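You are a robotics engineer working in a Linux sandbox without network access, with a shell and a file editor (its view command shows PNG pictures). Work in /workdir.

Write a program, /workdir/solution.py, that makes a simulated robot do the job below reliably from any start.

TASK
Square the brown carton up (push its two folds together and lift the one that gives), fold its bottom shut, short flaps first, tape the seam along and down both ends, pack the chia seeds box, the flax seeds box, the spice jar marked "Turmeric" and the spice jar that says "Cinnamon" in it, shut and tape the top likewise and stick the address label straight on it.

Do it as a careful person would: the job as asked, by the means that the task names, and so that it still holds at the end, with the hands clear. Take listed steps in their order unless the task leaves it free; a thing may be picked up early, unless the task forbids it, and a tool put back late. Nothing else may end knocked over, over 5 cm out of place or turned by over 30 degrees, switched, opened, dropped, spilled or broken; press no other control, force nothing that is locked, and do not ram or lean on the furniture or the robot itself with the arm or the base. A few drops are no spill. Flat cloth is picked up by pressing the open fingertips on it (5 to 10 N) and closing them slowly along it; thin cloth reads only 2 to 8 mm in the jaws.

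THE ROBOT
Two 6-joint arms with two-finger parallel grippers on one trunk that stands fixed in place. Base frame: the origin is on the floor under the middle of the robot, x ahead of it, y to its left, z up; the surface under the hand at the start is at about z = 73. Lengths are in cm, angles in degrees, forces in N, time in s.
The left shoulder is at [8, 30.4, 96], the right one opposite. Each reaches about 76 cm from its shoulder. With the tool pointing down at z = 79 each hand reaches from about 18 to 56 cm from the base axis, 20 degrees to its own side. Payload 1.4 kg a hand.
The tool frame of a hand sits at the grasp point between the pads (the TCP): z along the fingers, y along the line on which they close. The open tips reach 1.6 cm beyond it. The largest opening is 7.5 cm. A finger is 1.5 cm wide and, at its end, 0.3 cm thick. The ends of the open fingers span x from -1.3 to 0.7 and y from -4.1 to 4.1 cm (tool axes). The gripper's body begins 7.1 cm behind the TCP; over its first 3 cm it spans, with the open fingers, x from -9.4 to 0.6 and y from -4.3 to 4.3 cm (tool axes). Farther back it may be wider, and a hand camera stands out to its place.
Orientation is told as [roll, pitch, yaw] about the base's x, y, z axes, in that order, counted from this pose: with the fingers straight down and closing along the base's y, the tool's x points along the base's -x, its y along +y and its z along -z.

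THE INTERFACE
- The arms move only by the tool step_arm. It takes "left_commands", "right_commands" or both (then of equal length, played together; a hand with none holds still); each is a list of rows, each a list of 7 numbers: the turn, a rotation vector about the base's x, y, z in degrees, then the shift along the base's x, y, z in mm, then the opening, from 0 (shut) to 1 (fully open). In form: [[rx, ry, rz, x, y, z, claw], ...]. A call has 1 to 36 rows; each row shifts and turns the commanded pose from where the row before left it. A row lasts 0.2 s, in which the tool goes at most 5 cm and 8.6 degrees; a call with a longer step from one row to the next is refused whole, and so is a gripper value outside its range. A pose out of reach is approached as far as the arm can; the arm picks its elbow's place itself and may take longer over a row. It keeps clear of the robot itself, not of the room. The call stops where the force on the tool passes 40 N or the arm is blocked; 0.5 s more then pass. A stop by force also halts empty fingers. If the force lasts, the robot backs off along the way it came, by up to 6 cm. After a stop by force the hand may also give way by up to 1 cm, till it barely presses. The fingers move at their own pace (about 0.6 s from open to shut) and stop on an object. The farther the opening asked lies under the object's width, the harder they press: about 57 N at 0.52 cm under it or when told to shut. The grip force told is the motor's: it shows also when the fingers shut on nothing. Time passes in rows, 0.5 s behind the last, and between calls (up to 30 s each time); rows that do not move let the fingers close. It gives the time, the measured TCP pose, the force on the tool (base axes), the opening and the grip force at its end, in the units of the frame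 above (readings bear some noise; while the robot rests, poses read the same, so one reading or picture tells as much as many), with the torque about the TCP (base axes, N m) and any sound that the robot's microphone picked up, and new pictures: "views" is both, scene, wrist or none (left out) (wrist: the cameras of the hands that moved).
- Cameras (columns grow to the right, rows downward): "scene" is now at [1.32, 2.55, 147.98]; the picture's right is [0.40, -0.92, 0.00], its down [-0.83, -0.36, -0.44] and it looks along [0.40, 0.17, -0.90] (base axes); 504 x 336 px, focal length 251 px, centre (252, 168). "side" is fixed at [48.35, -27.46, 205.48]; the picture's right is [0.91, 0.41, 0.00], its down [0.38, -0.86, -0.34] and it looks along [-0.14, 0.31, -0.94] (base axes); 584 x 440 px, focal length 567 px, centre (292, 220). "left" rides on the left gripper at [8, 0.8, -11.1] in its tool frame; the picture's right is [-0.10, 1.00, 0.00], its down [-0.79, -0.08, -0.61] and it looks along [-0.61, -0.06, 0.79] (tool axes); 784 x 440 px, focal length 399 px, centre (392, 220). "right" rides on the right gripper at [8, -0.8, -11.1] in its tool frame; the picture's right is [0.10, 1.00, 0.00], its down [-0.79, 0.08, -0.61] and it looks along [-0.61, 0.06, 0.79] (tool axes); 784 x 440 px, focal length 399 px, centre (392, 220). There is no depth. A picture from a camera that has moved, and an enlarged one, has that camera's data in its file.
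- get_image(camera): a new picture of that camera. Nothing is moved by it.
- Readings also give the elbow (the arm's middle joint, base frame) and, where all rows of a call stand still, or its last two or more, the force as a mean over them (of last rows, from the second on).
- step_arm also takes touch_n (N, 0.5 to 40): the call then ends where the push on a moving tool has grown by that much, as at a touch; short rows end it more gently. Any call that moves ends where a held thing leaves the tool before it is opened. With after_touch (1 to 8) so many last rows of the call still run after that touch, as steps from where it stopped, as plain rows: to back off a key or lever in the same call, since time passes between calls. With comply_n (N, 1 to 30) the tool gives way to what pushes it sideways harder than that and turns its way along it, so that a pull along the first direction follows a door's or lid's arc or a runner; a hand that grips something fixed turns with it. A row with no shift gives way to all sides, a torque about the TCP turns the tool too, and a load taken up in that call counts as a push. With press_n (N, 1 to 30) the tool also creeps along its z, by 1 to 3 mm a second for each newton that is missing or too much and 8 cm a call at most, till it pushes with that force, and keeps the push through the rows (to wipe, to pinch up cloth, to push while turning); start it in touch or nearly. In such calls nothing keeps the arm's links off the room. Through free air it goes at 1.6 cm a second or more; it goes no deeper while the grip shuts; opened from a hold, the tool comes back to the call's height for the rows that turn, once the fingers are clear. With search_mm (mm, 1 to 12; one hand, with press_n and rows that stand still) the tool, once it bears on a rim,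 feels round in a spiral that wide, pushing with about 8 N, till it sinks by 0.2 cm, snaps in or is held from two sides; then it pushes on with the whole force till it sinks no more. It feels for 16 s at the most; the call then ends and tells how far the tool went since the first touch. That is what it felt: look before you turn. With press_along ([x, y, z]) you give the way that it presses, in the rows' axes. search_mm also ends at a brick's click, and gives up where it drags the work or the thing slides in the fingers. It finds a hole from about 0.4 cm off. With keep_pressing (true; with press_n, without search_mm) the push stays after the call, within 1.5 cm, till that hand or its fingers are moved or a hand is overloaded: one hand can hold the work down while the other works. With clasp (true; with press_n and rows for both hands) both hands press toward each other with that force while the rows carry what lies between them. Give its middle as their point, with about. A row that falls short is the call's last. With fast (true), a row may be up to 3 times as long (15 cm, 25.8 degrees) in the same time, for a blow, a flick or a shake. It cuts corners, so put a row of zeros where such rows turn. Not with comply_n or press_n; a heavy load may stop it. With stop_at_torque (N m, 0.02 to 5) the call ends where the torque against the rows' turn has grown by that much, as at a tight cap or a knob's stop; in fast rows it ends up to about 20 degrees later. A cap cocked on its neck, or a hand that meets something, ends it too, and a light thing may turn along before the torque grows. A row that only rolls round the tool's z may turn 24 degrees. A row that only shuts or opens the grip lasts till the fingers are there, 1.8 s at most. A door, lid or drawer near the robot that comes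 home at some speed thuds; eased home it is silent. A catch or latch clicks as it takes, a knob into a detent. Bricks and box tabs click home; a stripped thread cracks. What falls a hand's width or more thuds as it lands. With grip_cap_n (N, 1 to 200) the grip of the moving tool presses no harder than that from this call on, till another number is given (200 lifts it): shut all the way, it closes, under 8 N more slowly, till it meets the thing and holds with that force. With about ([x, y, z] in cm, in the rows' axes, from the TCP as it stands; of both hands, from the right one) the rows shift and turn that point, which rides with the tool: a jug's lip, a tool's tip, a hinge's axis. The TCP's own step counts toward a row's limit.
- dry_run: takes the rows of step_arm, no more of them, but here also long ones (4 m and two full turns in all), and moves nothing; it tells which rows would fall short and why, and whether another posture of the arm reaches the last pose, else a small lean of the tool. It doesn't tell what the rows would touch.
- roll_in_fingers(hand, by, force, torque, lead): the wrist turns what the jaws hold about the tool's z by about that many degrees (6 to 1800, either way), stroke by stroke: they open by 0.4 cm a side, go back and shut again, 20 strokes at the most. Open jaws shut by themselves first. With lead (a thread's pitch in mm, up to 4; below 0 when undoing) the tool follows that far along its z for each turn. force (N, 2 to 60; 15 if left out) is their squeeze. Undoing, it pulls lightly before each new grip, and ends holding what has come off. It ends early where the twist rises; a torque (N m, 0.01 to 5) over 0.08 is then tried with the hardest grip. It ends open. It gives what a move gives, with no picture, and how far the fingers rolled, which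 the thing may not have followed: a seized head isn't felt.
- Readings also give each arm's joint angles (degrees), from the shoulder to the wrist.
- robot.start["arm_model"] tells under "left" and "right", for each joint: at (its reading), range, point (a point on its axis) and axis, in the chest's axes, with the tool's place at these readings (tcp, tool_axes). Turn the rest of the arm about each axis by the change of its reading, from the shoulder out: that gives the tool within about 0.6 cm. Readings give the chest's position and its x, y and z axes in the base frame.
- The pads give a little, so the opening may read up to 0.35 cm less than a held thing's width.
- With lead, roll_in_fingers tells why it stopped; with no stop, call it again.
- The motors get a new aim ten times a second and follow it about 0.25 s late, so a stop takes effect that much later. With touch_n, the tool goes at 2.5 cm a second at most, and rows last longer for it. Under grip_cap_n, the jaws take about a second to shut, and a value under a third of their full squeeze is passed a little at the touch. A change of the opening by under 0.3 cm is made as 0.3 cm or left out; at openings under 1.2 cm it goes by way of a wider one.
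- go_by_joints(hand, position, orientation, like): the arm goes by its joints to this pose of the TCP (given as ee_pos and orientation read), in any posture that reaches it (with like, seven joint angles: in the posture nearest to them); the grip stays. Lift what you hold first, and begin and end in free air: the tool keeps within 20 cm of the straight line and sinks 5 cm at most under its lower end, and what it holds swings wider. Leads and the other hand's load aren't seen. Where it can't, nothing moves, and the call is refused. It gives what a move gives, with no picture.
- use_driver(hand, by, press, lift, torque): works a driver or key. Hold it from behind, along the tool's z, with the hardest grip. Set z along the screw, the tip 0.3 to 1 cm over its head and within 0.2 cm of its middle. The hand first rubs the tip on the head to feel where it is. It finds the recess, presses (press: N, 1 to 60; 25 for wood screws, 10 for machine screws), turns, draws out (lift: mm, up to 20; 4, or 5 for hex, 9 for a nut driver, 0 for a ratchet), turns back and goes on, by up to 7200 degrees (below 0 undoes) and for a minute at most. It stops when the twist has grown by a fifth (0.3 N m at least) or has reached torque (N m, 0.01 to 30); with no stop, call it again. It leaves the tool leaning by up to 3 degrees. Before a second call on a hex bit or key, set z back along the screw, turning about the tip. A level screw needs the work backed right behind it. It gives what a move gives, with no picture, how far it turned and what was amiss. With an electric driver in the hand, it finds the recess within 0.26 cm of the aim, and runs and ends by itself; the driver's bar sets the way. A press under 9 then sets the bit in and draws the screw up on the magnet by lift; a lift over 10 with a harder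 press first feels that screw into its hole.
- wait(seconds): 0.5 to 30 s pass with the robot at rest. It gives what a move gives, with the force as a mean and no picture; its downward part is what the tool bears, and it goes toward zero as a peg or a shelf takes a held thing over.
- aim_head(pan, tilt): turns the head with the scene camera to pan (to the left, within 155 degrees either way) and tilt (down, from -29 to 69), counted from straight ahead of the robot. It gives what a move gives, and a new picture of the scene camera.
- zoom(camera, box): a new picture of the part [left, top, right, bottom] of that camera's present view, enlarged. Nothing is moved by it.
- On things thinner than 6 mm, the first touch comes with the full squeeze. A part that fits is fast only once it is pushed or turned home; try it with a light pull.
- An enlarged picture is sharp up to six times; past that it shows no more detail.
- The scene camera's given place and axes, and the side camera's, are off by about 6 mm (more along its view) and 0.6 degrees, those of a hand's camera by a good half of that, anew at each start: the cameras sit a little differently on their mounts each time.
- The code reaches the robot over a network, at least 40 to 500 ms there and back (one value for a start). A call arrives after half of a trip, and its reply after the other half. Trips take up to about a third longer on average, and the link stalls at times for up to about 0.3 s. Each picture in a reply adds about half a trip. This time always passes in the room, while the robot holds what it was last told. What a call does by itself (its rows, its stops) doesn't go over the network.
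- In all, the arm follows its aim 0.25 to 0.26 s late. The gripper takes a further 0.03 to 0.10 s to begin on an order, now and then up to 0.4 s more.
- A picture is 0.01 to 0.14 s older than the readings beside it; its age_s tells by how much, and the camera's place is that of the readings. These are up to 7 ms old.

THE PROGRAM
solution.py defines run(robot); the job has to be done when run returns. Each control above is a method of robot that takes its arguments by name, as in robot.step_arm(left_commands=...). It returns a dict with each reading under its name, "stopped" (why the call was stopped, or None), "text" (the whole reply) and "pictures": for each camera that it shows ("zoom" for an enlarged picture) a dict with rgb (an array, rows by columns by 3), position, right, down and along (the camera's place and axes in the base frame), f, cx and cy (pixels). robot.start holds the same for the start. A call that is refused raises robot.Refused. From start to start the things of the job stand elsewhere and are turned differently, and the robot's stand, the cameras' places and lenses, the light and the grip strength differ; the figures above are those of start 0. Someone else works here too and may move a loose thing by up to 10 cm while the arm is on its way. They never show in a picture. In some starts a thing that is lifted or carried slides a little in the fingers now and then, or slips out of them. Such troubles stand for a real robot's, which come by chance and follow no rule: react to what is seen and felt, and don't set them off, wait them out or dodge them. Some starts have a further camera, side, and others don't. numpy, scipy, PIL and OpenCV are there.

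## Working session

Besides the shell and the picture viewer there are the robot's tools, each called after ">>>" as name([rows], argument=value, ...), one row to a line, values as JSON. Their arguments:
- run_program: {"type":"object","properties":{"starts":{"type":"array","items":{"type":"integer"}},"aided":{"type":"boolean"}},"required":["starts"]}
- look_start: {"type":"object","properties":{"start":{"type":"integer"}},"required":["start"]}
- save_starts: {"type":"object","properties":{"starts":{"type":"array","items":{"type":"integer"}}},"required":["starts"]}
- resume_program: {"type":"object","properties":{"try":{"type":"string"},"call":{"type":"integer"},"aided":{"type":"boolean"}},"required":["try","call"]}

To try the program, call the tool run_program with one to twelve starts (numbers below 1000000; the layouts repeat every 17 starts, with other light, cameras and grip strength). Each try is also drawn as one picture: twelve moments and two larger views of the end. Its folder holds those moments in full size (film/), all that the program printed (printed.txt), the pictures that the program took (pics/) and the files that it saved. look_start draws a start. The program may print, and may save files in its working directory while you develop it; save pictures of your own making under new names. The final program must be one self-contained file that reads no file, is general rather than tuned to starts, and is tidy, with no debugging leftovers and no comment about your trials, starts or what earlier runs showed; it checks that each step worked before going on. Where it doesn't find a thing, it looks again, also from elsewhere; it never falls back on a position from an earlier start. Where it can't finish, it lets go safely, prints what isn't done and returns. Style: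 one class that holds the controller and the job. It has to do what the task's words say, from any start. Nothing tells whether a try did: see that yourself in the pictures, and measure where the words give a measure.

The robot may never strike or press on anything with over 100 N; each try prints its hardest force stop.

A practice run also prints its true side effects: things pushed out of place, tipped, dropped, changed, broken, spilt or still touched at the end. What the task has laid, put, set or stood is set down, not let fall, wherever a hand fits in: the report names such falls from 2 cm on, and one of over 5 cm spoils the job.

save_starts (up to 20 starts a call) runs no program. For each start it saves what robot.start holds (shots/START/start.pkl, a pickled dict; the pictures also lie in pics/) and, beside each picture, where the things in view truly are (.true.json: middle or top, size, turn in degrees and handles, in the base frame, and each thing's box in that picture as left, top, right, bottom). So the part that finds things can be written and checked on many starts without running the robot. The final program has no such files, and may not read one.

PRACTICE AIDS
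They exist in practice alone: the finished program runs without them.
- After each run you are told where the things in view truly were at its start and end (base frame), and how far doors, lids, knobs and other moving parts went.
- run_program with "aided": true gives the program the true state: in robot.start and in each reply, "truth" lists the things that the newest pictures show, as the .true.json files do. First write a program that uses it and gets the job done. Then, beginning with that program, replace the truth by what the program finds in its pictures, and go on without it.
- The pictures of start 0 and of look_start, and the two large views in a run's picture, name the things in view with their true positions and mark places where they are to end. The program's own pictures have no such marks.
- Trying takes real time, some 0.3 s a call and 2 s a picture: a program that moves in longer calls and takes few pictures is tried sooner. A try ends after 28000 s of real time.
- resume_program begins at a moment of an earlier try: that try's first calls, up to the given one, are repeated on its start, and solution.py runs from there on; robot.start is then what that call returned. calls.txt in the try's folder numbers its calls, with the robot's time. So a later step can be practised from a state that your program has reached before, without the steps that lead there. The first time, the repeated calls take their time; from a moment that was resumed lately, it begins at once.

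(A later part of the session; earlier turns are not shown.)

>>> resume_program(try="029_start3", call=89, aided=true)

```text
start 3: the program ran to its end; ended at 209 s after 19 calls; force stops 0; side effects: kit carton left is still touched; kit carton right bottom is still touched; kit carton left bottom is still touched; kit carton front bottom is still touched; picture: runs/038_start3/film.png
truly, at the start (base frame, cm): brown carton middle [47.2, -14.4, 73.2], turned -86.0 degrees; chia seeds box middle [43.1, 16.8, 77.2], turned -76.0 degrees; brown carton inside top [43.0, -14.6, 79.8], turned -86.0 degrees; flax seeds box middle [45.0, 6.3, 77.2], turned -85.0 degrees; spice jar middle [34.7, 15.1, 77.0], turned -70.0 degrees; spice jar middle [36.6, 4.7, 77.0], turned -88.0 degrees; address label middle [53.9, 13.5, 81.0], turned -80.0 degrees; lid middle [34.7, 15.1, 79.9], turned -70.0 degrees; lid middle [36.6, 4.7, 79.9], turned -88.0 degrees; brown carton left bottom flap middle [39.3, -12.3, 73.8], turned to 0.0 degrees (shut 90.0, open 0.0); brown carton front bottom flap middle [39.1, -14.9, 73.2], turned to 0.0 degrees (shut 90.0, open 0.0); parcel parts tray middle [47.9, 12.4, 73.4], turned -80.0 degrees; brown carton left wall middle [47.1, -11.9, 73.8], turned to 2.0 degrees (shut 90.0, open 0.0); brown carton back bottom flap middle [39.9, -27.8, 74.0], turned to 0.0 degrees (shut 90.0, open 0.0); label feeder middle [57.7, 14.1, 77.2], turned -80.0 degrees; brown carton back wall middle [48.0, -27.3, 74.0], turned to 178.0 degrees (shut 90.0, open 0.0)
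truly, at the end (base frame, cm): brown carton middle [33.8, -13.6, 84.4], turned -67.0 degrees; chia seeds box middle [43.1, 16.8, 77.2], turned -76.0 degrees; brown carton inside top [39.9, -11.0, 88.6], turned -67.0 degrees; flax seeds box middle [45.0, 6.4, 77.2], turned -83.0 degrees; spice jar middle [34.7, 15.1, 77.0], turned -70.0 degrees; spice jar middle [36.6, 4.7, 77.0], turned -88.0 degrees; address label middle [53.9, 13.5, 81.0], turned -80.0 degrees; brown carton left bottom flap middle [36.9, -5.8, 92.1], turned to 6.0 degrees (shut 90.0, open 0.0); brown carton left wall middle [36.9, -5.5, 84.4], turned to 63.2 degrees (shut 90.0, open 0.0); brown carton right bottom flap middle [44.0, -22.3, 92.1], turned to 1.4 degrees (shut 90.0, open 0.0); brown carton front bottom flap middle [33.7, -13.7, 92.5], turned to -0.5 degrees (shut 90.0, open 0.0); brown carton right wall middle [44.0, -22.4, 84.4], turned to 63.2 degrees (shut 90.0, open 0.0); lid middle [36.6, 4.7, 79.9], turned -88.0 degrees; brown carton left top flap middle [36.9, -5.5, 76.7], turned to 0.0 degrees (shut 90.0, open 0.0); brown carton back bottom flap middle [47.1, -14.3, 92.5], turned to 0.0 degrees (shut 90.0, open 0.0); brown carton back wall middle [47.1, -14.3, 84.4], turned to 116.8 degrees (shut 90.0, open 0.0)
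truly, parts that move: brown carton left bottom flap turns from 90 (shut) to 0 (open) degrees: 0 at the start, 0 to 6 on the way, 6 at the end; brown carton front bottom flap turns from 90 (shut) to 0 (open) degrees: 0 at the start, -0.5 to 0 on the way, -0.5 at the end; brown carton left wall turns from 90 (shut) to 0 (open) degrees: 2 at the start, 2 to 88 on the way, 63.2 at the end; brown carton back bottom flap turns from 90 (shut) to 0 (open) degrees: 0 at the start, 0 to 0 on the way, 0 at the end; brown carton back wall turns from 90 (shut) to 0 (open) degrees: 178 at the start, 92 to 178 on the way, 116.8 at the end; brown carton right bottom flap turns from 90 (shut) to 0 (open) degrees: -0 at the start, -0 to 9.8 on the way, 1.4 at the end; brown carton right wall turns from 90 (shut) to 0 (open) degrees: 88 at the start, 63.2 to 88 on the way, 63.2 at the end; brown carton left top flap turns from 90 (shut) to 0 (open) degrees: 0 at the start, 0 to 0 on the way, 0 at the end
[91] before [37.1 -1.9 87.3] [ 38.4 -25.9 93. ] [ 1. -0.6 -0.1] [0.6 0.2 1. ]  C=[30.9, -14.2, 84.4] yaw -87.0 tilt 90 rightW=88
[95] -10 [37.1 -2.8 87.6] [ 38.2 -24.9 93.4] [ 0.  0.5 -0.5] [-0.6 -0.4 -0.3]  C=[30.9, -14.2, 84.4] yaw -87.0 tilt 90 rightW=88
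[97] 0 [37.1 -4. 87.6] [ 38.3 -23.9 93.7] [ 0.1 2. -0.3] [ 0.1 -0.9 -0.5]  C=[31.0, -14.6, 84.4] yaw -86.0 tilt 90 leftB=2 rightW=88
[100] 6 [37. -4.4 87.7] [ 38. -23.4 93.6] [-2.1 2.9 -0.1] [ 0.5 -2.5 0.5]  C=[31.5, -14.8, 84.4] yaw -82.0 tilt 90 leftB=5 rightB=4 rightW=88
[102] 12 [37.1 -4.4 87.7] [ 38. -22.9 93.4] [0.1 2.5 1. ] [ 0.6 -2.  1.1]  C=[31.5, -14.7, 84.4] yaw -82.0 tilt 90 leftB=5 rightB=10 rightW=88
[105] 18 [37.2 -4.8 88. ] [ 37.7 -22.2 93.4] [ 1.2 1. -0.1] [ 2.6 -4.4 1.5]  C=[33.8, -13.8, 84.4] yaw -67.0 tilt 90 leftB=6 rightW=67
[107] 25 [37.2 -4.9 88. ] [ 37.8 -21.9 93.4] [-0.3 2.  0.4] [ 0.9 -3.  1. ]  C=[33.8, -13.6, 84.4] yaw -67.0 tilt 90 leftB=6 rightW=63
```

```bash
cd /workdir; ./last zoom 2 1.1
```

```text
runs/038_start3
```

View /workdir/view/a.png

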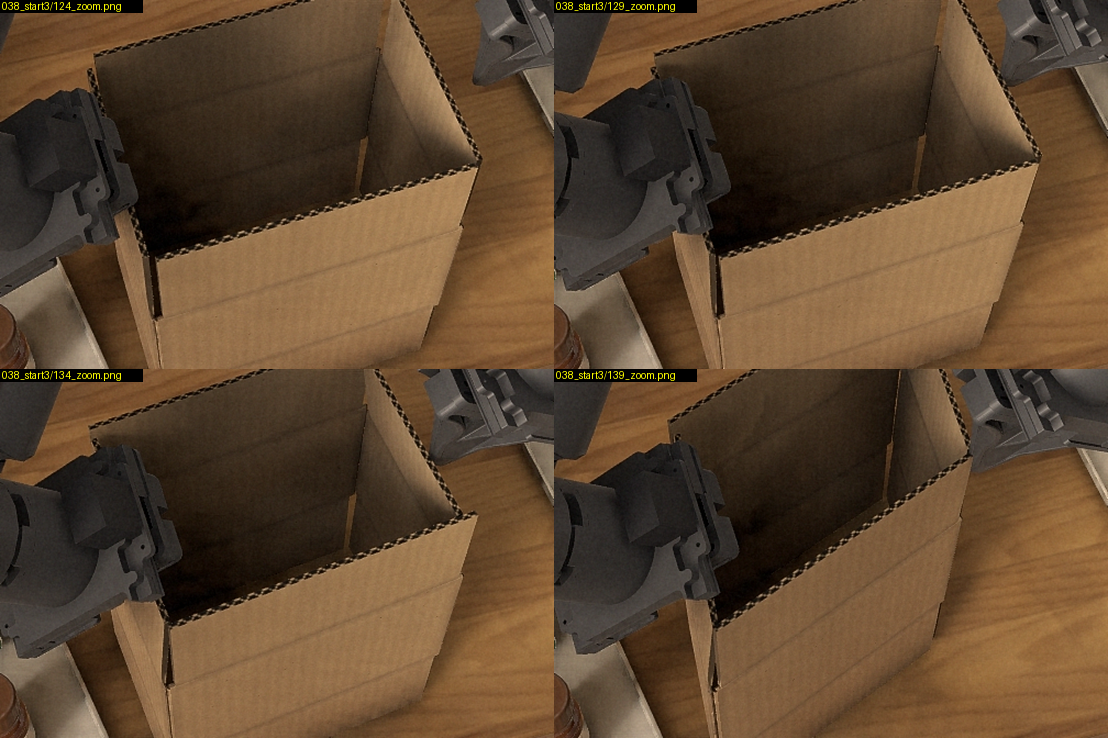

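```bash
cd /workdir && cat lib.py
```

```text
import numpy as np, json, math, re
from scipy.spatial.transform import Rotation as Ro
np.set_printoptions(precision=2,suppress=True,linewidth=160)
DOWN=np.diag([-1.,1.,-1.])
X,Y,Z=np.eye(3)
def unit(v):
    v=np.asarray(v,float); return v/np.linalg.norm(v)
def rot(axis,deg): return Ro.from_rotvec(unit(axis)*math.radians(deg)).as_matrix()
def rpy(o): return Ro.from_euler('xyz',o,degrees=True).as_matrix()@DOWN
def torpy(R): return Ro.from_matrix(R@DOWN).as_euler('xyz',degrees=True)
def frame(z,x=None,y=None):
    z=unit(z)
    if x is not None:
        x=np.asarray(x,float); x=unit(x-z*(x@z)); y=np.cross(z,x)
    else:
        y=np.asarray(y,float); y=unit(y-z*(y@z)); x=np.cross(y,z)
    return np.c_[x,y,z]
LO=np.array([-148,-88,2,-88,2,-118.]);HI=np.array([173,118,175,88,178,118.])
def ik(h,p,R):
    """joint angles (6) and the margin to the limits in degrees; None where out of reach"""
    sg=1 if h=='left' else -1
    w5=np.asarray(p,float)-16.63*R[:,2]-4.4*R[:,0]-np.array([6,30*sg,96.])
    az=math.atan2(w5[1],w5[0]); e=np.array([math.cos(az),math.sin(az),0]); n=np.cross(Z,e)
    z=R[:,2]; d=z-n*(z@n)
    if np.linalg.norm(d)<1e-6: return None,-99
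    d=unit(d); w4=w5-7.4*d; r=w4@e-2; hz=w4[2]
    L1,L2=26.4,math.hypot(24.5,6); D=math.hypot(r,hz)
    if D>L1+L2-1e-6 or D<2: return None,-(D-L1-L2)*5-10
    a=math.acos((L1*L1+D*D-L2*L2)/(2*L1*D)); up=math.atan2(hz,r)+a
    el=np.array([L1*math.cos(up),L1*math.sin(up)]); fo=math.atan2(hz-el[1],r-el[0])-math.atan2(6,24.5)
    q2=90-math.degrees(up); q3=90-math.degrees(fo)-q2
    q4=(math.degrees(fo-math.atan2(d[2],d@e))+180)%360-180
    side=math.degrees(math.asin(np.clip(z@n,-1,1)))
    x0=np.cross(n,d); y0=np.cross(z,x0)
    roll=math.degrees(math.atan2(R[:,0]@y0,R[:,0]@x0))
    q=np.array([-sg*math.degrees(az),q2,q3,q4,90+sg*side,-sg*roll])
    return q,float(min((q-LO).min(),(HI-q).min(),(L1+L2-D)*10))
def px(p,P):
    d=np.asarray(P,float)-p['position']; z=d@p['along']
    return np.stack([p['cx']+p['f']*(d@p['right'])/z, p['cy']+p['f']*(d@p['down'])/z],-1)
PT=np.array([[6,0,91.91],[8,0,96],[8,0,122.4],[32.5,0,128.4],[39.9,0,128.4],[43.43,0,128.4]]); Q0=np.array([0,0,90,0,90,0.])
def chain(h,q):
    sg=1 if h=='left' else -1
    A=np.array([[0,0,-sg],[0,1,0],[0,1,0],[0,1,0],[0,0,sg],[-sg,0,0.]]); P=PT+[0,30*sg,0]
    R=np.eye(3);t=np.zeros(3); ax=[];pt=[]; Rs=Ro.from_rotvec(A*(q-Q0)[:,None],degrees=True).as_matrix()
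    for i in range(6):
        ax.append(R@A[i]); pt.append(R@P[i]+t); t=t+R@(P[i]-Rs[i]@P[i]); R=R@Rs[i]
    return R@np.array([56.53,30*sg,124.])+t, R@np.array([[0,0,1],[0,1,0],[-1,0,0.]]),np.array(ax),np.array(pt)
def grav(h,q):
    p,R,ax,pt=chain(h,q)
    ms=[(1,(pt[1]+pt[2])/2,1.47),(2,(pt[2]+pt[3])/2,.98),(3,(pt[3]+pt[4])/2,.47),(4,pt[4],.4),(5,p-10*R[:,2]-3.5*R[:,0],.7)]
    return np.array([sum(ax[j]@np.cross(c-pt[j],[0,0,-9.81*m])/100 for k,c,m in ms if k>=j) for j in range(6)])
CAL={'left':dict(off=np.array([-0.37,1.91,2.41,-0.42,-1.38,-2.58]),g=np.array([0,-.03,-.44,.59,-.1,0]),base=np.array([.43,.25,.77])),
     'right':dict(off=np.array([-.41,-.75,.11,-3.73,-1.92,2.02]),g=np.array([0,.05,.02,.07,.1,0]),base=np.array([-1.27,-.24,.07]))}
KP=np.array([80,80,80,10,10,10.])
STATE=None
class Bot:
    def __init__(s,robot):
        s.r=robot; s.last=robot.start; s.cmd={}; s.grip={}; s.n=0; s.cal=CAL; s.states={}; s.mem={}; s.ff={h:np.zeros(6) for h in CAL}; s.log=[]
        for h in('left','right'):
            s.cmd[h]=s.pose(h); s.grip[h]=min(1,s.last[h+'_gripper_width']/7.49)
        if STATE:
            s.n=STATE['n']; s.grip=STATE['grip']; s.cmd={h:(np.array(v[0]),np.array(v[1])) for h,v in STATE['cmd'].items()}; s.mem=STATE['mem']; s.ff={h:np.array(v) for h,v in STATE.get('ff',s.ff).items()}
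    def save(s):
        s.states[s.n]=dict(n=s.n,ff={h:v.tolist() for h,v in s.ff.items()},grip=dict(s.grip),cmd={h:[v[0].tolist(),v[1].tolist()] for h,v in s.cmd.items()},mem=json.loads(json.dumps(s.mem,default=lambda a:a.tolist())))
        json.dump(s.states,open('states.json','w'))
    def totrue(s,h,p,R):
        q=ik(h,p,R)[0]; c=s.cal[h]
        if q is None: q=np.delete(s.last[h+'_joint angles'],2)
        p,R=chain(h,q+c['off']+c['g']*grav(h,q))[:2]; return p+c['base'],R
    def joints(s,h,p,R):
        c=s.cal[h]; q=ik(h,p-c['base'],R)[0]
        if q is None: return None,-99
        q=q-c['off']; q=q-c['g']*grav(h,q); return q,min((q-LO).min(),(HI-q).min())
    def toread(s,h,p,R,F=None):
        q,m=s.joints(h,p,R)
        if h in s.mem.get('load',{}):
            w,c=s.mem['load'][h]; c=np.array(c); F=(np.zeros(6) if F is None else F)+np.r_[w*Z,np.cross(R@c,w*Z)/100]
        if m>=0 and F is not None and np.any(F):
            P,_,ax,pt=chain(h,q); q=q+np.degrees((np.cross(ax,P-pt)@F[:3]/100+ax@F[3:])/KP); m=min((q-LO).min(),(HI-q).min())
        if m<0: raise Exception(f'unreachable {h} {p} z={R[:,2]} x={R[:,0]} {q}')
        return chain(h,q)[:2]
    def pose(s,h): return s.totrue(h,np.array(s.last[h+'_ee_pos'],float), rpy(s.last[h+'_orientation']))
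    def force(s,h): return np.array(s.last[h+'_contact_force'])
    def call(s,name,**k):
        s.save(); r=getattr(s.r,name)(**k); s.n+=1
        if 'left_ee_pos' in r: s.last=r
        if 'truth' in r: s.tr=r['truth']
        return r
    def show(s,tag='',hands=('left','right')):
        s.save(); t=f"[{s.n}] {tag}"
        f=lambda v:' '.join('%.1f'%x for x in v)
        for h in hands:
            p,R=s.pose(h); c,C=s.cmd[h]
            s.log.append(dict(h=h,qc=ik(h,*s.toread(h,c,C,s.ff[h]))[0].tolist(),q=ik(h,s.last[h+'_ee_pos'],rpy(s.last[h+'_orientation']))[0].tolist(),F=s.last[h+'_contact_force'],T=s.last[h+'_ft_torque'])); json.dump(s.log,open('log.json','w'))
            t+=f" |{h[0]} p {f(p)} dp {f(p-c)} dR {np.degrees(Ro.from_matrix(R@C.T).magnitude()):.0f} F {f(s.force(h))} w {s.last[h+'_gripper_width']}"
        if s.last['stopped']: t+=' STOP '+str(s.last['stopped']).replace('the force on the tool changed by as much as was asked; the commanded pose now lies on the row\'s line, as far along as the tool got','touch')
        for l in s.last['text'].split('\n'):
            if not l.startswith(('left_','right_','clock','chest','head','left joints','right joints','stopped')): t+=' // '+l
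        print(t)
    def path(s,paths,fstep=2.5,step=3.,turn=7.,grip=None,hold=0,**k):
        """paths: hand -> list of (p,R), equal lengths"""
        cur={h:(*s.cmd[h],s.ff[h]) for h in paths}; trace={h:[] for h in paths}; first=dict(cur)
        if grip: s.grip.update(grip)
        for i in range(len(next(iter(paths.values())))):
            n=1; to={}
            for h in paths:
                w=paths[h][i]; F=cur[h][2] if len(w)<3 or w[2] is None else np.r_[w[2],np.zeros(6-len(w[2]))]
                to[h]=(np.array(w[0],float),w[1],F); rv=Ro.from_matrix(w[1]@cur[h][1].T).as_rotvec(degrees=True); dF=np.linalg.norm((F-cur[h][2])*[1,1,1,4,4,4])
                n=max(n,math.ceil(np.linalg.norm(w[0]-cur[h][0])/step+dF/fstep-1e-6),math.ceil(np.linalg.norm(rv)/turn+dF/5-1e-6))
            for h in paths:
                (a,A,f),(p,R,F)=cur[h],to[h]; rv=Ro.from_matrix(R@A.T).as_rotvec(degrees=True)
                trace[h]+=[(a+(p-a)*t,Ro.from_rotvec(rv*t,degrees=True).as_matrix()@A,f+(F-f)*t) for t in np.arange(1,n+1)/n]
                cur[h]=to[h]
        rows={}
        for h in paths:
            trace[h]+=[cur[h]]*hold; rd=[s.toread(h,*t) for t in [first[h]]+trace[h]]
            rows[h]=[[*map(float,Ro.from_matrix(b[1]@a[1].T).as_rotvec(degrees=True).round(5)),*map(float,((b[0]-a[0])*10).round(4)),float(s.grip[h])] for a,b in zip(rd,rd[1:])]
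        N=len(next(iter(rows.values()))); views=k.pop('views',None)
        for a in range(0,N,36):
            kk=dict(k)
            if views and a+36>=N: kk['views']=views
            r=s.call('step_arm',**{h+'_commands':rows[h][a:a+36] for h in paths},**kk)
            short=r['stopped'] or 'out of reach' in r['text'] or 'press_n' in k
            m=re.search(r'row (\d+)',str(r['stopped']))
            for h in paths:
                if m and 'on the row' in r['stopped']:
                    i=a+int(m[1])-1; A=trace[h][i-1] if i else s.cmd[h]; B=trace[h][i]; d=B[0]-A[0]
                    s.cmd[h]=(A[0]+d*((s.pose(h)[0]-A[0])@d)/(d@d+1e-9),B[1])
                elif short: s.cmd[h]=s.pose(h); s.ff[h]=np.zeros(6)
                else: t=trace[h][min(N,a+36)-1]; s.cmd[h]=t[:2]; s.ff[h]=t[2]
            if short: break
        return r
    def go(s,h,p=None,R=None,g=None,F=None,**k):
        p=s.cmd[h][0] if p is None else np.array(p,float); R=s.cmd[h][1] if R is None else R
        return s.path({h:[(p,R,F)]},grip=None if g is None else {h:g},**k)
    def carry(s,h,w,c):
        p,R=s.cmd[h]; F=np.r_[w*Z,np.cross(R@c,w*Z)/100]; s.go(h,F=F); s.ff[h]=np.zeros(6); s.mem['load']={h:(w,np.array(c))}
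    def by(s,h,d,**k): return s.go(h,s.cmd[h][0]+d,**k)
    def jump(s,h,p,R):
        a,A=s.toread(h,np.array(p,float),R)
        r=s.call('go_by_joints',hand=h,position=[float(v) for v in a],orientation=[float(v) for v in torpy(A)])
        s.cmd[h]=(np.array(p,float),R); return r
    def swing(s,h,p,R,**k):
        q0=ik(h,*s.cmd[h])[0]; q1=ik(h,p,R)[0]; N=math.ceil(abs(q1-q0).max()/5)
        return s.path({h:[chain(h,q0+(q1-q0)*t)[:2] for t in np.arange(1,N)/N]+[(p,R)]},**k)
    def zoom(s,cam,pic,P,half):
        u,v=px(pic,P); H,W=pic['rgb'].shape[:2]; hv=half*H/W
        u=np.clip(u,half,W-half); v=np.clip(v,hv,H-hv)
        return s.call('zoom',camera=cam,box=[int(u-half),int(v-hv),int(u+half),int(v+hv)])['pictures']['zoom']
    def snap(s,P,half=85,cam='scene'):
        if not hasattr(s,'pic'): s.pic={}
        if cam not in s.pic: s.pic[cam]=s.call('get_image',camera=cam)['pictures'][cam]
        return s.zoom(cam,s.pic[cam],P,half)
    def truth(s,name): return [t for t in s.tr if t['name']==name]
    def carton(s):
        print(' ',' '.join((t['name'][13:].replace('bottom','B').replace('top','T').replace(' flap','').replace(' wall','W').replace(' ','')+'=%.0f'%t['now'] if 'now' in t else f"C={t['centre']} yaw {t['yaw']} tilt {t['tilt']}") for t in sorted(s.tr,key=lambda t:t['name']) if t['name'].startswith('brown') and 'inside' not in t['name'] and ('now' not in t or abs(t['now'])>1.5) and not t['name'].endswith(('back wall','left wall'))))
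CAMP={'left':np.array([8,.8,-11.1]),'right':np.array([8,-.8,-11.1])}
CAMA={'left':unit([-.61,-.06,.79]),'right':unit([-.61,.06,.79])}
def lookpose(h,target,along,up,dist,lift=12):
    """tool pose whose camera sees target from dist, lift degrees above the picture's centre"""
    a=rot(Y,lift)@CAMA[h]
    R=frame(along,x=up)@frame(a,x=X).T
    return np.array(target,float)-unit(along)*dist-R@CAMP[h],R
def near(b,h,pts,R,margin=4):
    """the orientation nearest to R in which the fingertip reaches all points"""
    rng=np.random.default_rng(0); rv=rng.normal(size=(1500,3)); rv*=(np.linspace(0,45,1500)/np.linalg.norm(rv,axis=1))[:,None]
    for v in rv:
        Q=Ro.from_rotvec(v,degrees=True).as_matrix()@R
        if all(b.joints(h,P-1.6*Q[:,2],Q)[1]>margin and ik(h,P-1.6*Q[:,2],Q)[1]>margin for P in pts):
            if np.any(v): print('  near',h,v)
            return Q
    raise Exception(f'no pose {h} {pts}')
def tipof(b,h): return b.pose(h)[0]+1.6*b.pose(h)[1][:,2]
def walls(b,tag=''):
    b.call('get_image',camera='scene'); print(f'[{b.n}]',tag,*[str(np.round(v,1)).replace('  ',' ') for v in (tipof(b,'left'),tipof(b,'right'),b.force('left'),b.force('right'))],end=''); b.carton()
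SG={'left':-1,'right':1}; H=list(SG)
def S(a): return math.sin(math.radians(a))
def C(a): return math.cos(math.radians(a))
def tipw(R,T,F=(0,0,0)):
    F=np.array(F,float); return T-1.6*R[:,2],R,np.r_[F,np.cross(1.6*R[:,2],F)/100]
def servo(b,steps,R,gain=.6,cap=1.5):
    """steps: list of {hand:(tip,force)}"""
    cor=b.mem.setdefault('cor',{})
    for st in steps:
        b.path({h:[tipw(R[h],T+np.array(cor.get(h,0*Z)),F)] for h,(T,F) in st.items()},step=1.2,hold=1)
        for h,(T,F) in st.items():
            v=np.array(cor.get(h,0*Z))+gain*(T-tipof(b,h)); cor[h]=v*min(1,cap/np.linalg.norm(v))
```

```bash
cd /workdir && cat exp/e16.py && echo ------- && cat exp/e19.py && echo ------ && cat exp/e17.py && cat mk last
```

```text
def run(robot):
    b=Bot(robot); b.tr=[]
    c=np.array([37.6,-14,89.2]); ya=math.radians(-87); e=np.array([math.cos(ya),math.sin(ya),0]); n=np.cross(Z,e)
    tip=lambda h: tipof(b,h)
    R={h:b.cmd[h][1] for h in ('left','right')}
    at=lambda h,T,F=(0,0,0):(T-1.6*R[h][:,2],R[h],np.array(F,float))
    sg={'left':-1,'right':1}; H=list(sg); S=lambda a:math.sin(math.radians(a)); C=lambda a:math.cos(math.radians(a))
    def arc(out,half,a,r=5.3,dz=0): return c+dz*Z+out*half+r*(-S(a)*out+C(a)*Z)+.7*(C(a)*out+S(a)*Z)
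    sh=lambda h,a: arc(sg[h]*e,9,a,dz=-.35)
    for h in H: R[h]=near(b,h,[sh(h,a) for a in (-20,0,90,135)]+[c+sg[h]*5*e+9*Z],frame(-sg[h]*S(35)*e-C(35)*Z+.15*n,x=sg[h]*e))
    b.path({h:[at(h,sh(h,-25))] for h in H},hold=1)
    nf=lambda out,a,F: -F*min(1,a/20)*(C(a)*out+S(a)*Z)
    for seg in ((0,10,20,30,45,60,75,90,105),(120,),(135,)):
        b.path({h:[at(h,sh(h,a),nf(sg[h]*e,a,4.5)) for a in seg] for h in H},step=1,hold=1); walls(b,seg[-1])
    b.call('wait',seconds=7); b.snap(c)
    b.path({h:[at(h,sh(h,a)) for a in (120,105,90,75)]+[at(h,c+sg[h]*5*e+9*Z)] for h in H},step=1.5,hold=1); walls(b,'short free')
    lo=lambda h,a: arc(sg[h]*n,6.5,a,r=5.0)+sg[h]*1.0*e
    for h in H: R[h]=near(b,h,[lo(h,a) for a in (-25,0,90)]+[lo(h,-25)+5*Z],frame(-sg[h]*S(50)*e-C(50)*Z+.15*n,x=sg[h]*e))
    b.path({h:[at(h,lo(h,-25)+5*Z),at(h,lo(h,-25))] for h in H},hold=1)
    for seg in ((0,10,20),(30,45),(60,75),(90,),(100,)):
        b.path({h:[at(h,lo(h,a),nf(sg[h]*n,a,6)) for a in seg] for h in H},step=1,hold=1); walls(b,seg[-1])
    b.call('wait',seconds=7); b.snap(c)
    b.path({h:[at(h,lo(h,a)) for a in (75,60,45,30)]+[at(h,lo(h,30)+4*Z+sg[h]*6*e)] for h in H},step=1.5,hold=1); walls(b,'long free'); b.snap(c); b.save()
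-------
def run(robot):
    b=Bot(robot); b.tr=[]
    c=np.array([37.6,-14,89.2]); ya=math.radians(-87); e=np.array([math.cos(ya),math.sin(ya),0]); n=np.cross(Z,e)
    R={h:b.cmd[h][1] for h in H}; at=lambda h,T,F=(0,0,0):tipw(R[h],T,F)
    def arc(out,half,a,r,dz=0): return c+dz*Z+out*half+r*(-S(a)*out+C(a)*Z)+1.0*C(a)*out+.55*S(a)*Z
    def push(out,a,M,r):
        d=np.clip(90-a,-22,22); return -M/r/C(d)*min(1,a/18)*(C(a+d)*out+S(a+d)*Z)
    flat=lambda F:F*[1,1,0]
    sh=lambda h,a: arc(SG[h]*e,9,a,4.8,-.35); fs=lambda h,a:push(SG[h]*e,a,np.interp(a,[90,150],[23,16]),4.8)
    for h in H: R[h]=near(b,h,[sh(h,a) for a in (-20,0,90,150)]+[c+SG[h]*5*e+9*Z],frame(-SG[h]*S(38)*e-C(38)*Z+.15*n,x=SG[h]*e))
    back=c-9.9*e-1.6*Z
    b.path({'left':[at('left',back-2*e)],'right':[at('right',sh('right',-25))]},hold=1)
    for seg in ((0,12,25),(40,55,70,85,100)):
        servo(b,[{'right':(sh('right',a),fs('right',a)),'left':(back,-flat(fs('right',a)))} for a in seg],R); walls(b,seg[-1])
    b.mem['cor']['left']=0*Z
    b.path({'left':[at('left',back-2*e),at('left',sh('left',-25))]},hold=1)
    for seg in ((0,12,25),(40,55,70,85,100)):
        servo(b,[{'left':(sh('left',a),fs('left',a)),'right':(sh('right',100),fs('right',100)-.6*flat(fs('left',a)))} for a in seg],R); walls(b,seg[-1])
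    servo(b,[{h:(sh(h,a),fs(h,a)) for h in H} for a in (120,135,147)],R); walls(b,147)
    b.call('wait',seconds=6)
    b.path({h:[at(h,sh(h,a)) for a in (135,120,105,90,75)]+[at(h,c+SG[h]*6*e+9*Z)] for h in H},step=1.5,hold=1); walls(b,'short free'); b.mem['cor']={}; b.save()
    rad=lambda a: np.interp(a,[30,90],[4.9,4.0])
    lo=lambda h,a: arc(SG[h]*n,6.5,a,rad(a)); fl=lambda h,a:push(SG[h]*n,a,35,rad(a))
    back=c-7.2*n-1.3*Z
    R['left']=near(b,'left',[back,lo('left',-25),lo('left',90)],frame(S(53)*e-C(53)*Z+.45*n,x=-e)); R['right']=rot(e,14)@frame(-Z,x=-n)
    b.path({'left':[at('left',c-10*n-5*e+8*Z),at('left',back-2*n)],'right':[at('right',lo('right',-30)+4*Z),at('right',lo('right',-30))]},hold=1,grip={'right':1})
    for seg in ((0,12,25),(40,55,70,82,90)):
        servo(b,[{'right':(lo('right',a),fl('right',a)),'left':(back,-flat(fl('right',a)))} for a in seg],R); walls(b,seg[-1])
    b.mem['cor']['left']=0*Z
    b.path({'left':[at('left',back-2*n),at('left',lo('left',-25))]},hold=1)
    for seg in ((0,12,25),(40,55,70,82,90)):
        servo(b,[{'left':(lo('left',a),fl('left',a)),'right':(lo('right',90),fl('right',90)-.8*flat(fl('left',a)))} for a in seg],R); walls(b,seg[-1])
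    b.call('wait',seconds=6); b.snap(c)
    b.path({h:[at(h,lo(h,90)),at(h,lo(h,60)),at(h,lo(h,35)+1*Z),at(h,lo(h,35)+4*Z+SG[h]*3*e)] for h in H},step=1.5,hold=1); walls(b,'long free'); b.snap(c); b.save()
------
def run(robot):
    b=Bot(robot); b.tr=[]
    c=np.array([37.6,-13.7,89.2]); ya=math.radians(-86); e=np.array([math.cos(ya),math.sin(ya),0]); n=np.cross(Z,e)
    R={h:b.cmd[h][1] for h in ('left','right')}
    at=lambda h,T,F=(0,0,0):(T-1.6*R[h][:,2],R[h],np.array(F,float))
    sg={'left':-1,'right':1}; H=list(sg); S=lambda a:math.sin(math.radians(a)); C=lambda a:math.cos(math.radians(a))
    rad=lambda a: np.interp(a,[30,90],[5.3,4.0])
    def arc(out,half,a,r,dz=0): return c+dz*Z+out*half+r*(-S(a)*out+C(a)*Z)+1.05*C(a)*out+.45*S(a)*Z
    nf=lambda out,a,M: -M/rad(a)*min(1,a/20)*(C(a)*out+S(a)*Z)
    lo=lambda h,a: arc(sg[h]*n,6.5,a,rad(a))
    want={'left':frame(S(53)*e-C(53)*Z+.4*n,x=-e),'right':frame(-Z,x=-n)}
    b.path({h:[at(h,tipof(b,h)+sg[h]*5*e+2*Z)] for h in H})
    for h in H: R[h]=near(b,h,[lo(h,a) for a in (-25,0,90)]+[lo(h,-25)+4*Z],want[h],3)
    b.go('left',*at('left',lo('left',-25)+5*Z-5*e)[:2]); b.go('right',*at('right',lo('right',-25)+4*Z)[:2],g=1)
    b.path({h:[at(h,lo(h,-25)+4*Z),at(h,lo(h,-25))] for h in H},hold=1)
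    cor={h:lo(h,-25)-tipof(b,h) for h in H}; print(cor)
    for a in (0,10,20,30,40,50,60,70,80,90):
        b.path({h:[at(h,lo(h,a)+cor[h],nf(sg[h]*n,a,35))] for h in H},step=1,hold=1)
        for h in H:
            cor[h]=cor[h]+.6*(lo(h,a)-tipof(b,h)); cor[h]*=min(1,1.5/np.linalg.norm(cor[h]))
        if a%30==0: walls(b,a); print(cor)
    b.call('wait',seconds=7); b.snap(c)
    b.path({h:[at(h,lo(h,90)),at(h,lo(h,60)),at(h,lo(h,35)+1*Z),at(h,lo(h,35)+4*Z+sg[h]*3*e)] for h in H},step=1.5,hold=1); walls(b,'long free'); b.snap(c); b.save()
    b.by('left',-12*e+4*Z)
    G=rot(Z,1); gc=np.array([48.7,-49.9,76.4]); t=20
    Rl=rot(Y,-t)@DOWN@np.diag([-1,-1,1]); tcp=np.array([-5.8,-2.0,-.2]); piv=np.array([2,.5,0])
    for a in range(0,60,2):
        if b.joints('right',gc+G@tcp,rot(Z,a)@G@Rl)[1]>4: break
    print('swivel',a); G2=rot(Z,a)@G; Rg=G2@Rl; pg=gc+G@tcp; gc2=gc+G@piv-G2@piv
    b.go('right',[40,-45,99]); b.swing('right',pg+12*Z,Rg); b.go('right',pg+4*Z,hold=1)
    b.go('right',pg,step=1,hold=1)
    b.go('right',g=.65,hold=2); b.go('right',gc2+G2@tcp,g=.5,step=.7,hold=1)
    b.go('right',g=0,hold=5,views='wrist'); b.show('shut',['right']); b.snap(gc); T=b.truth('red tape gun')[0]; print(T)
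    G2=rot(Z,T['yaw']); gc2=np.array(T['centre'])
    p,Rr=b.pose('right'); b.mem['gR']=Rr.T@G2; b.mem['gp']=Rr.T@(gc2-p)
    b.carry('right',4.5,Rr.T@(gc2+G2@[1,0,0]-p))
    b.by('right',10*Z,step=1.5,hold=1); b.by('right',14*Z-5*X,step=2); b.show('lifted',['right']); b.save()
#!/usr/bin/env python3
"""mk file.py [run_dir call]: builds solution.py, with the saved state of that call"""
import sys,json,py_compile
s=open('/workdir/lib.py').read()
if len(sys.argv)>2:
    st=json.load(open(f'/workdir/runs/{sys.argv[2]}/states.json'))[sys.argv[3]]
    s=s.replace('STATE=None','STATE='+repr(st))
open('/workdir/solution.py','w').write(s+open(sys.argv[1]).read()); py_compile.compile('/workdir/solution.py',doraise=True)
#!/bin/sh
# montage of the last run's pictures: last pattern cols scale
cd /workdir; R=$(ls -dt runs/* | head -1); rm -f view/a.png; python3 tools/mont.py view/a.png ${2:-4} ${3:-.8} $(ls $R/pics/*${1:-zoom}*.png); echo $R
```

```bash
cd /workdir && ls runs | tail -40 | tr '\n' ' '; ls runs/002*/pics; ls view; ls runs/033_start3/pics; cat shots/3/*scene*.true.json | head -c 3500
```

```text
002_start3 003_start3 004_start3 005_start11 006_start14 007_start20 007_start3 008_start3 009_start3 010_start3 011_start3 012_start3 013_start3 014_start3 015_start3 016_start3 017_start3 018_start3 019_start3 020_start3 021_start3 022_start3 023_start3 024_start3 025_start3 026_start3 027_start3 028_start3 029_start3 030_start3 031_start3 032_start3 033_start3 034_start3 035_start3 036_start3 037_start3 038_start3 000_left.json
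000_left.png
000_right.json
000_right.png
000_scene.json
000_scene.png
000_side.json
000_side.png
002_scene.json
002_scene.png
003_zoom.json
003_zoom.png
004_zoom.json
004_zoom.png
005_zoom.json
005_zoom.png
006_zoom.json
006_zoom.png
007_zoom.json
007_zoom.png
008_right.json
008_right.png
009_right.json
009_right.png
a.png
b.png
135_scene.json
135_scene.png
138_scene.json
138_scene.png
140_scene.json
140_scene.png
142_scene.json
142_scene.png
144_scene.json
144_scene.png
146_scene.json
146_scene.png
148_scene.json
148_scene.png
150_scene.json
150_scene.png
152_scene.json
152_scene.png
153_zoom.json
153_zoom.png
155_scene.json
155_scene.png
156_zoom.json
156_zoom.pngcat: 'shots/3/*scene*.true.json': No such file or directory
```

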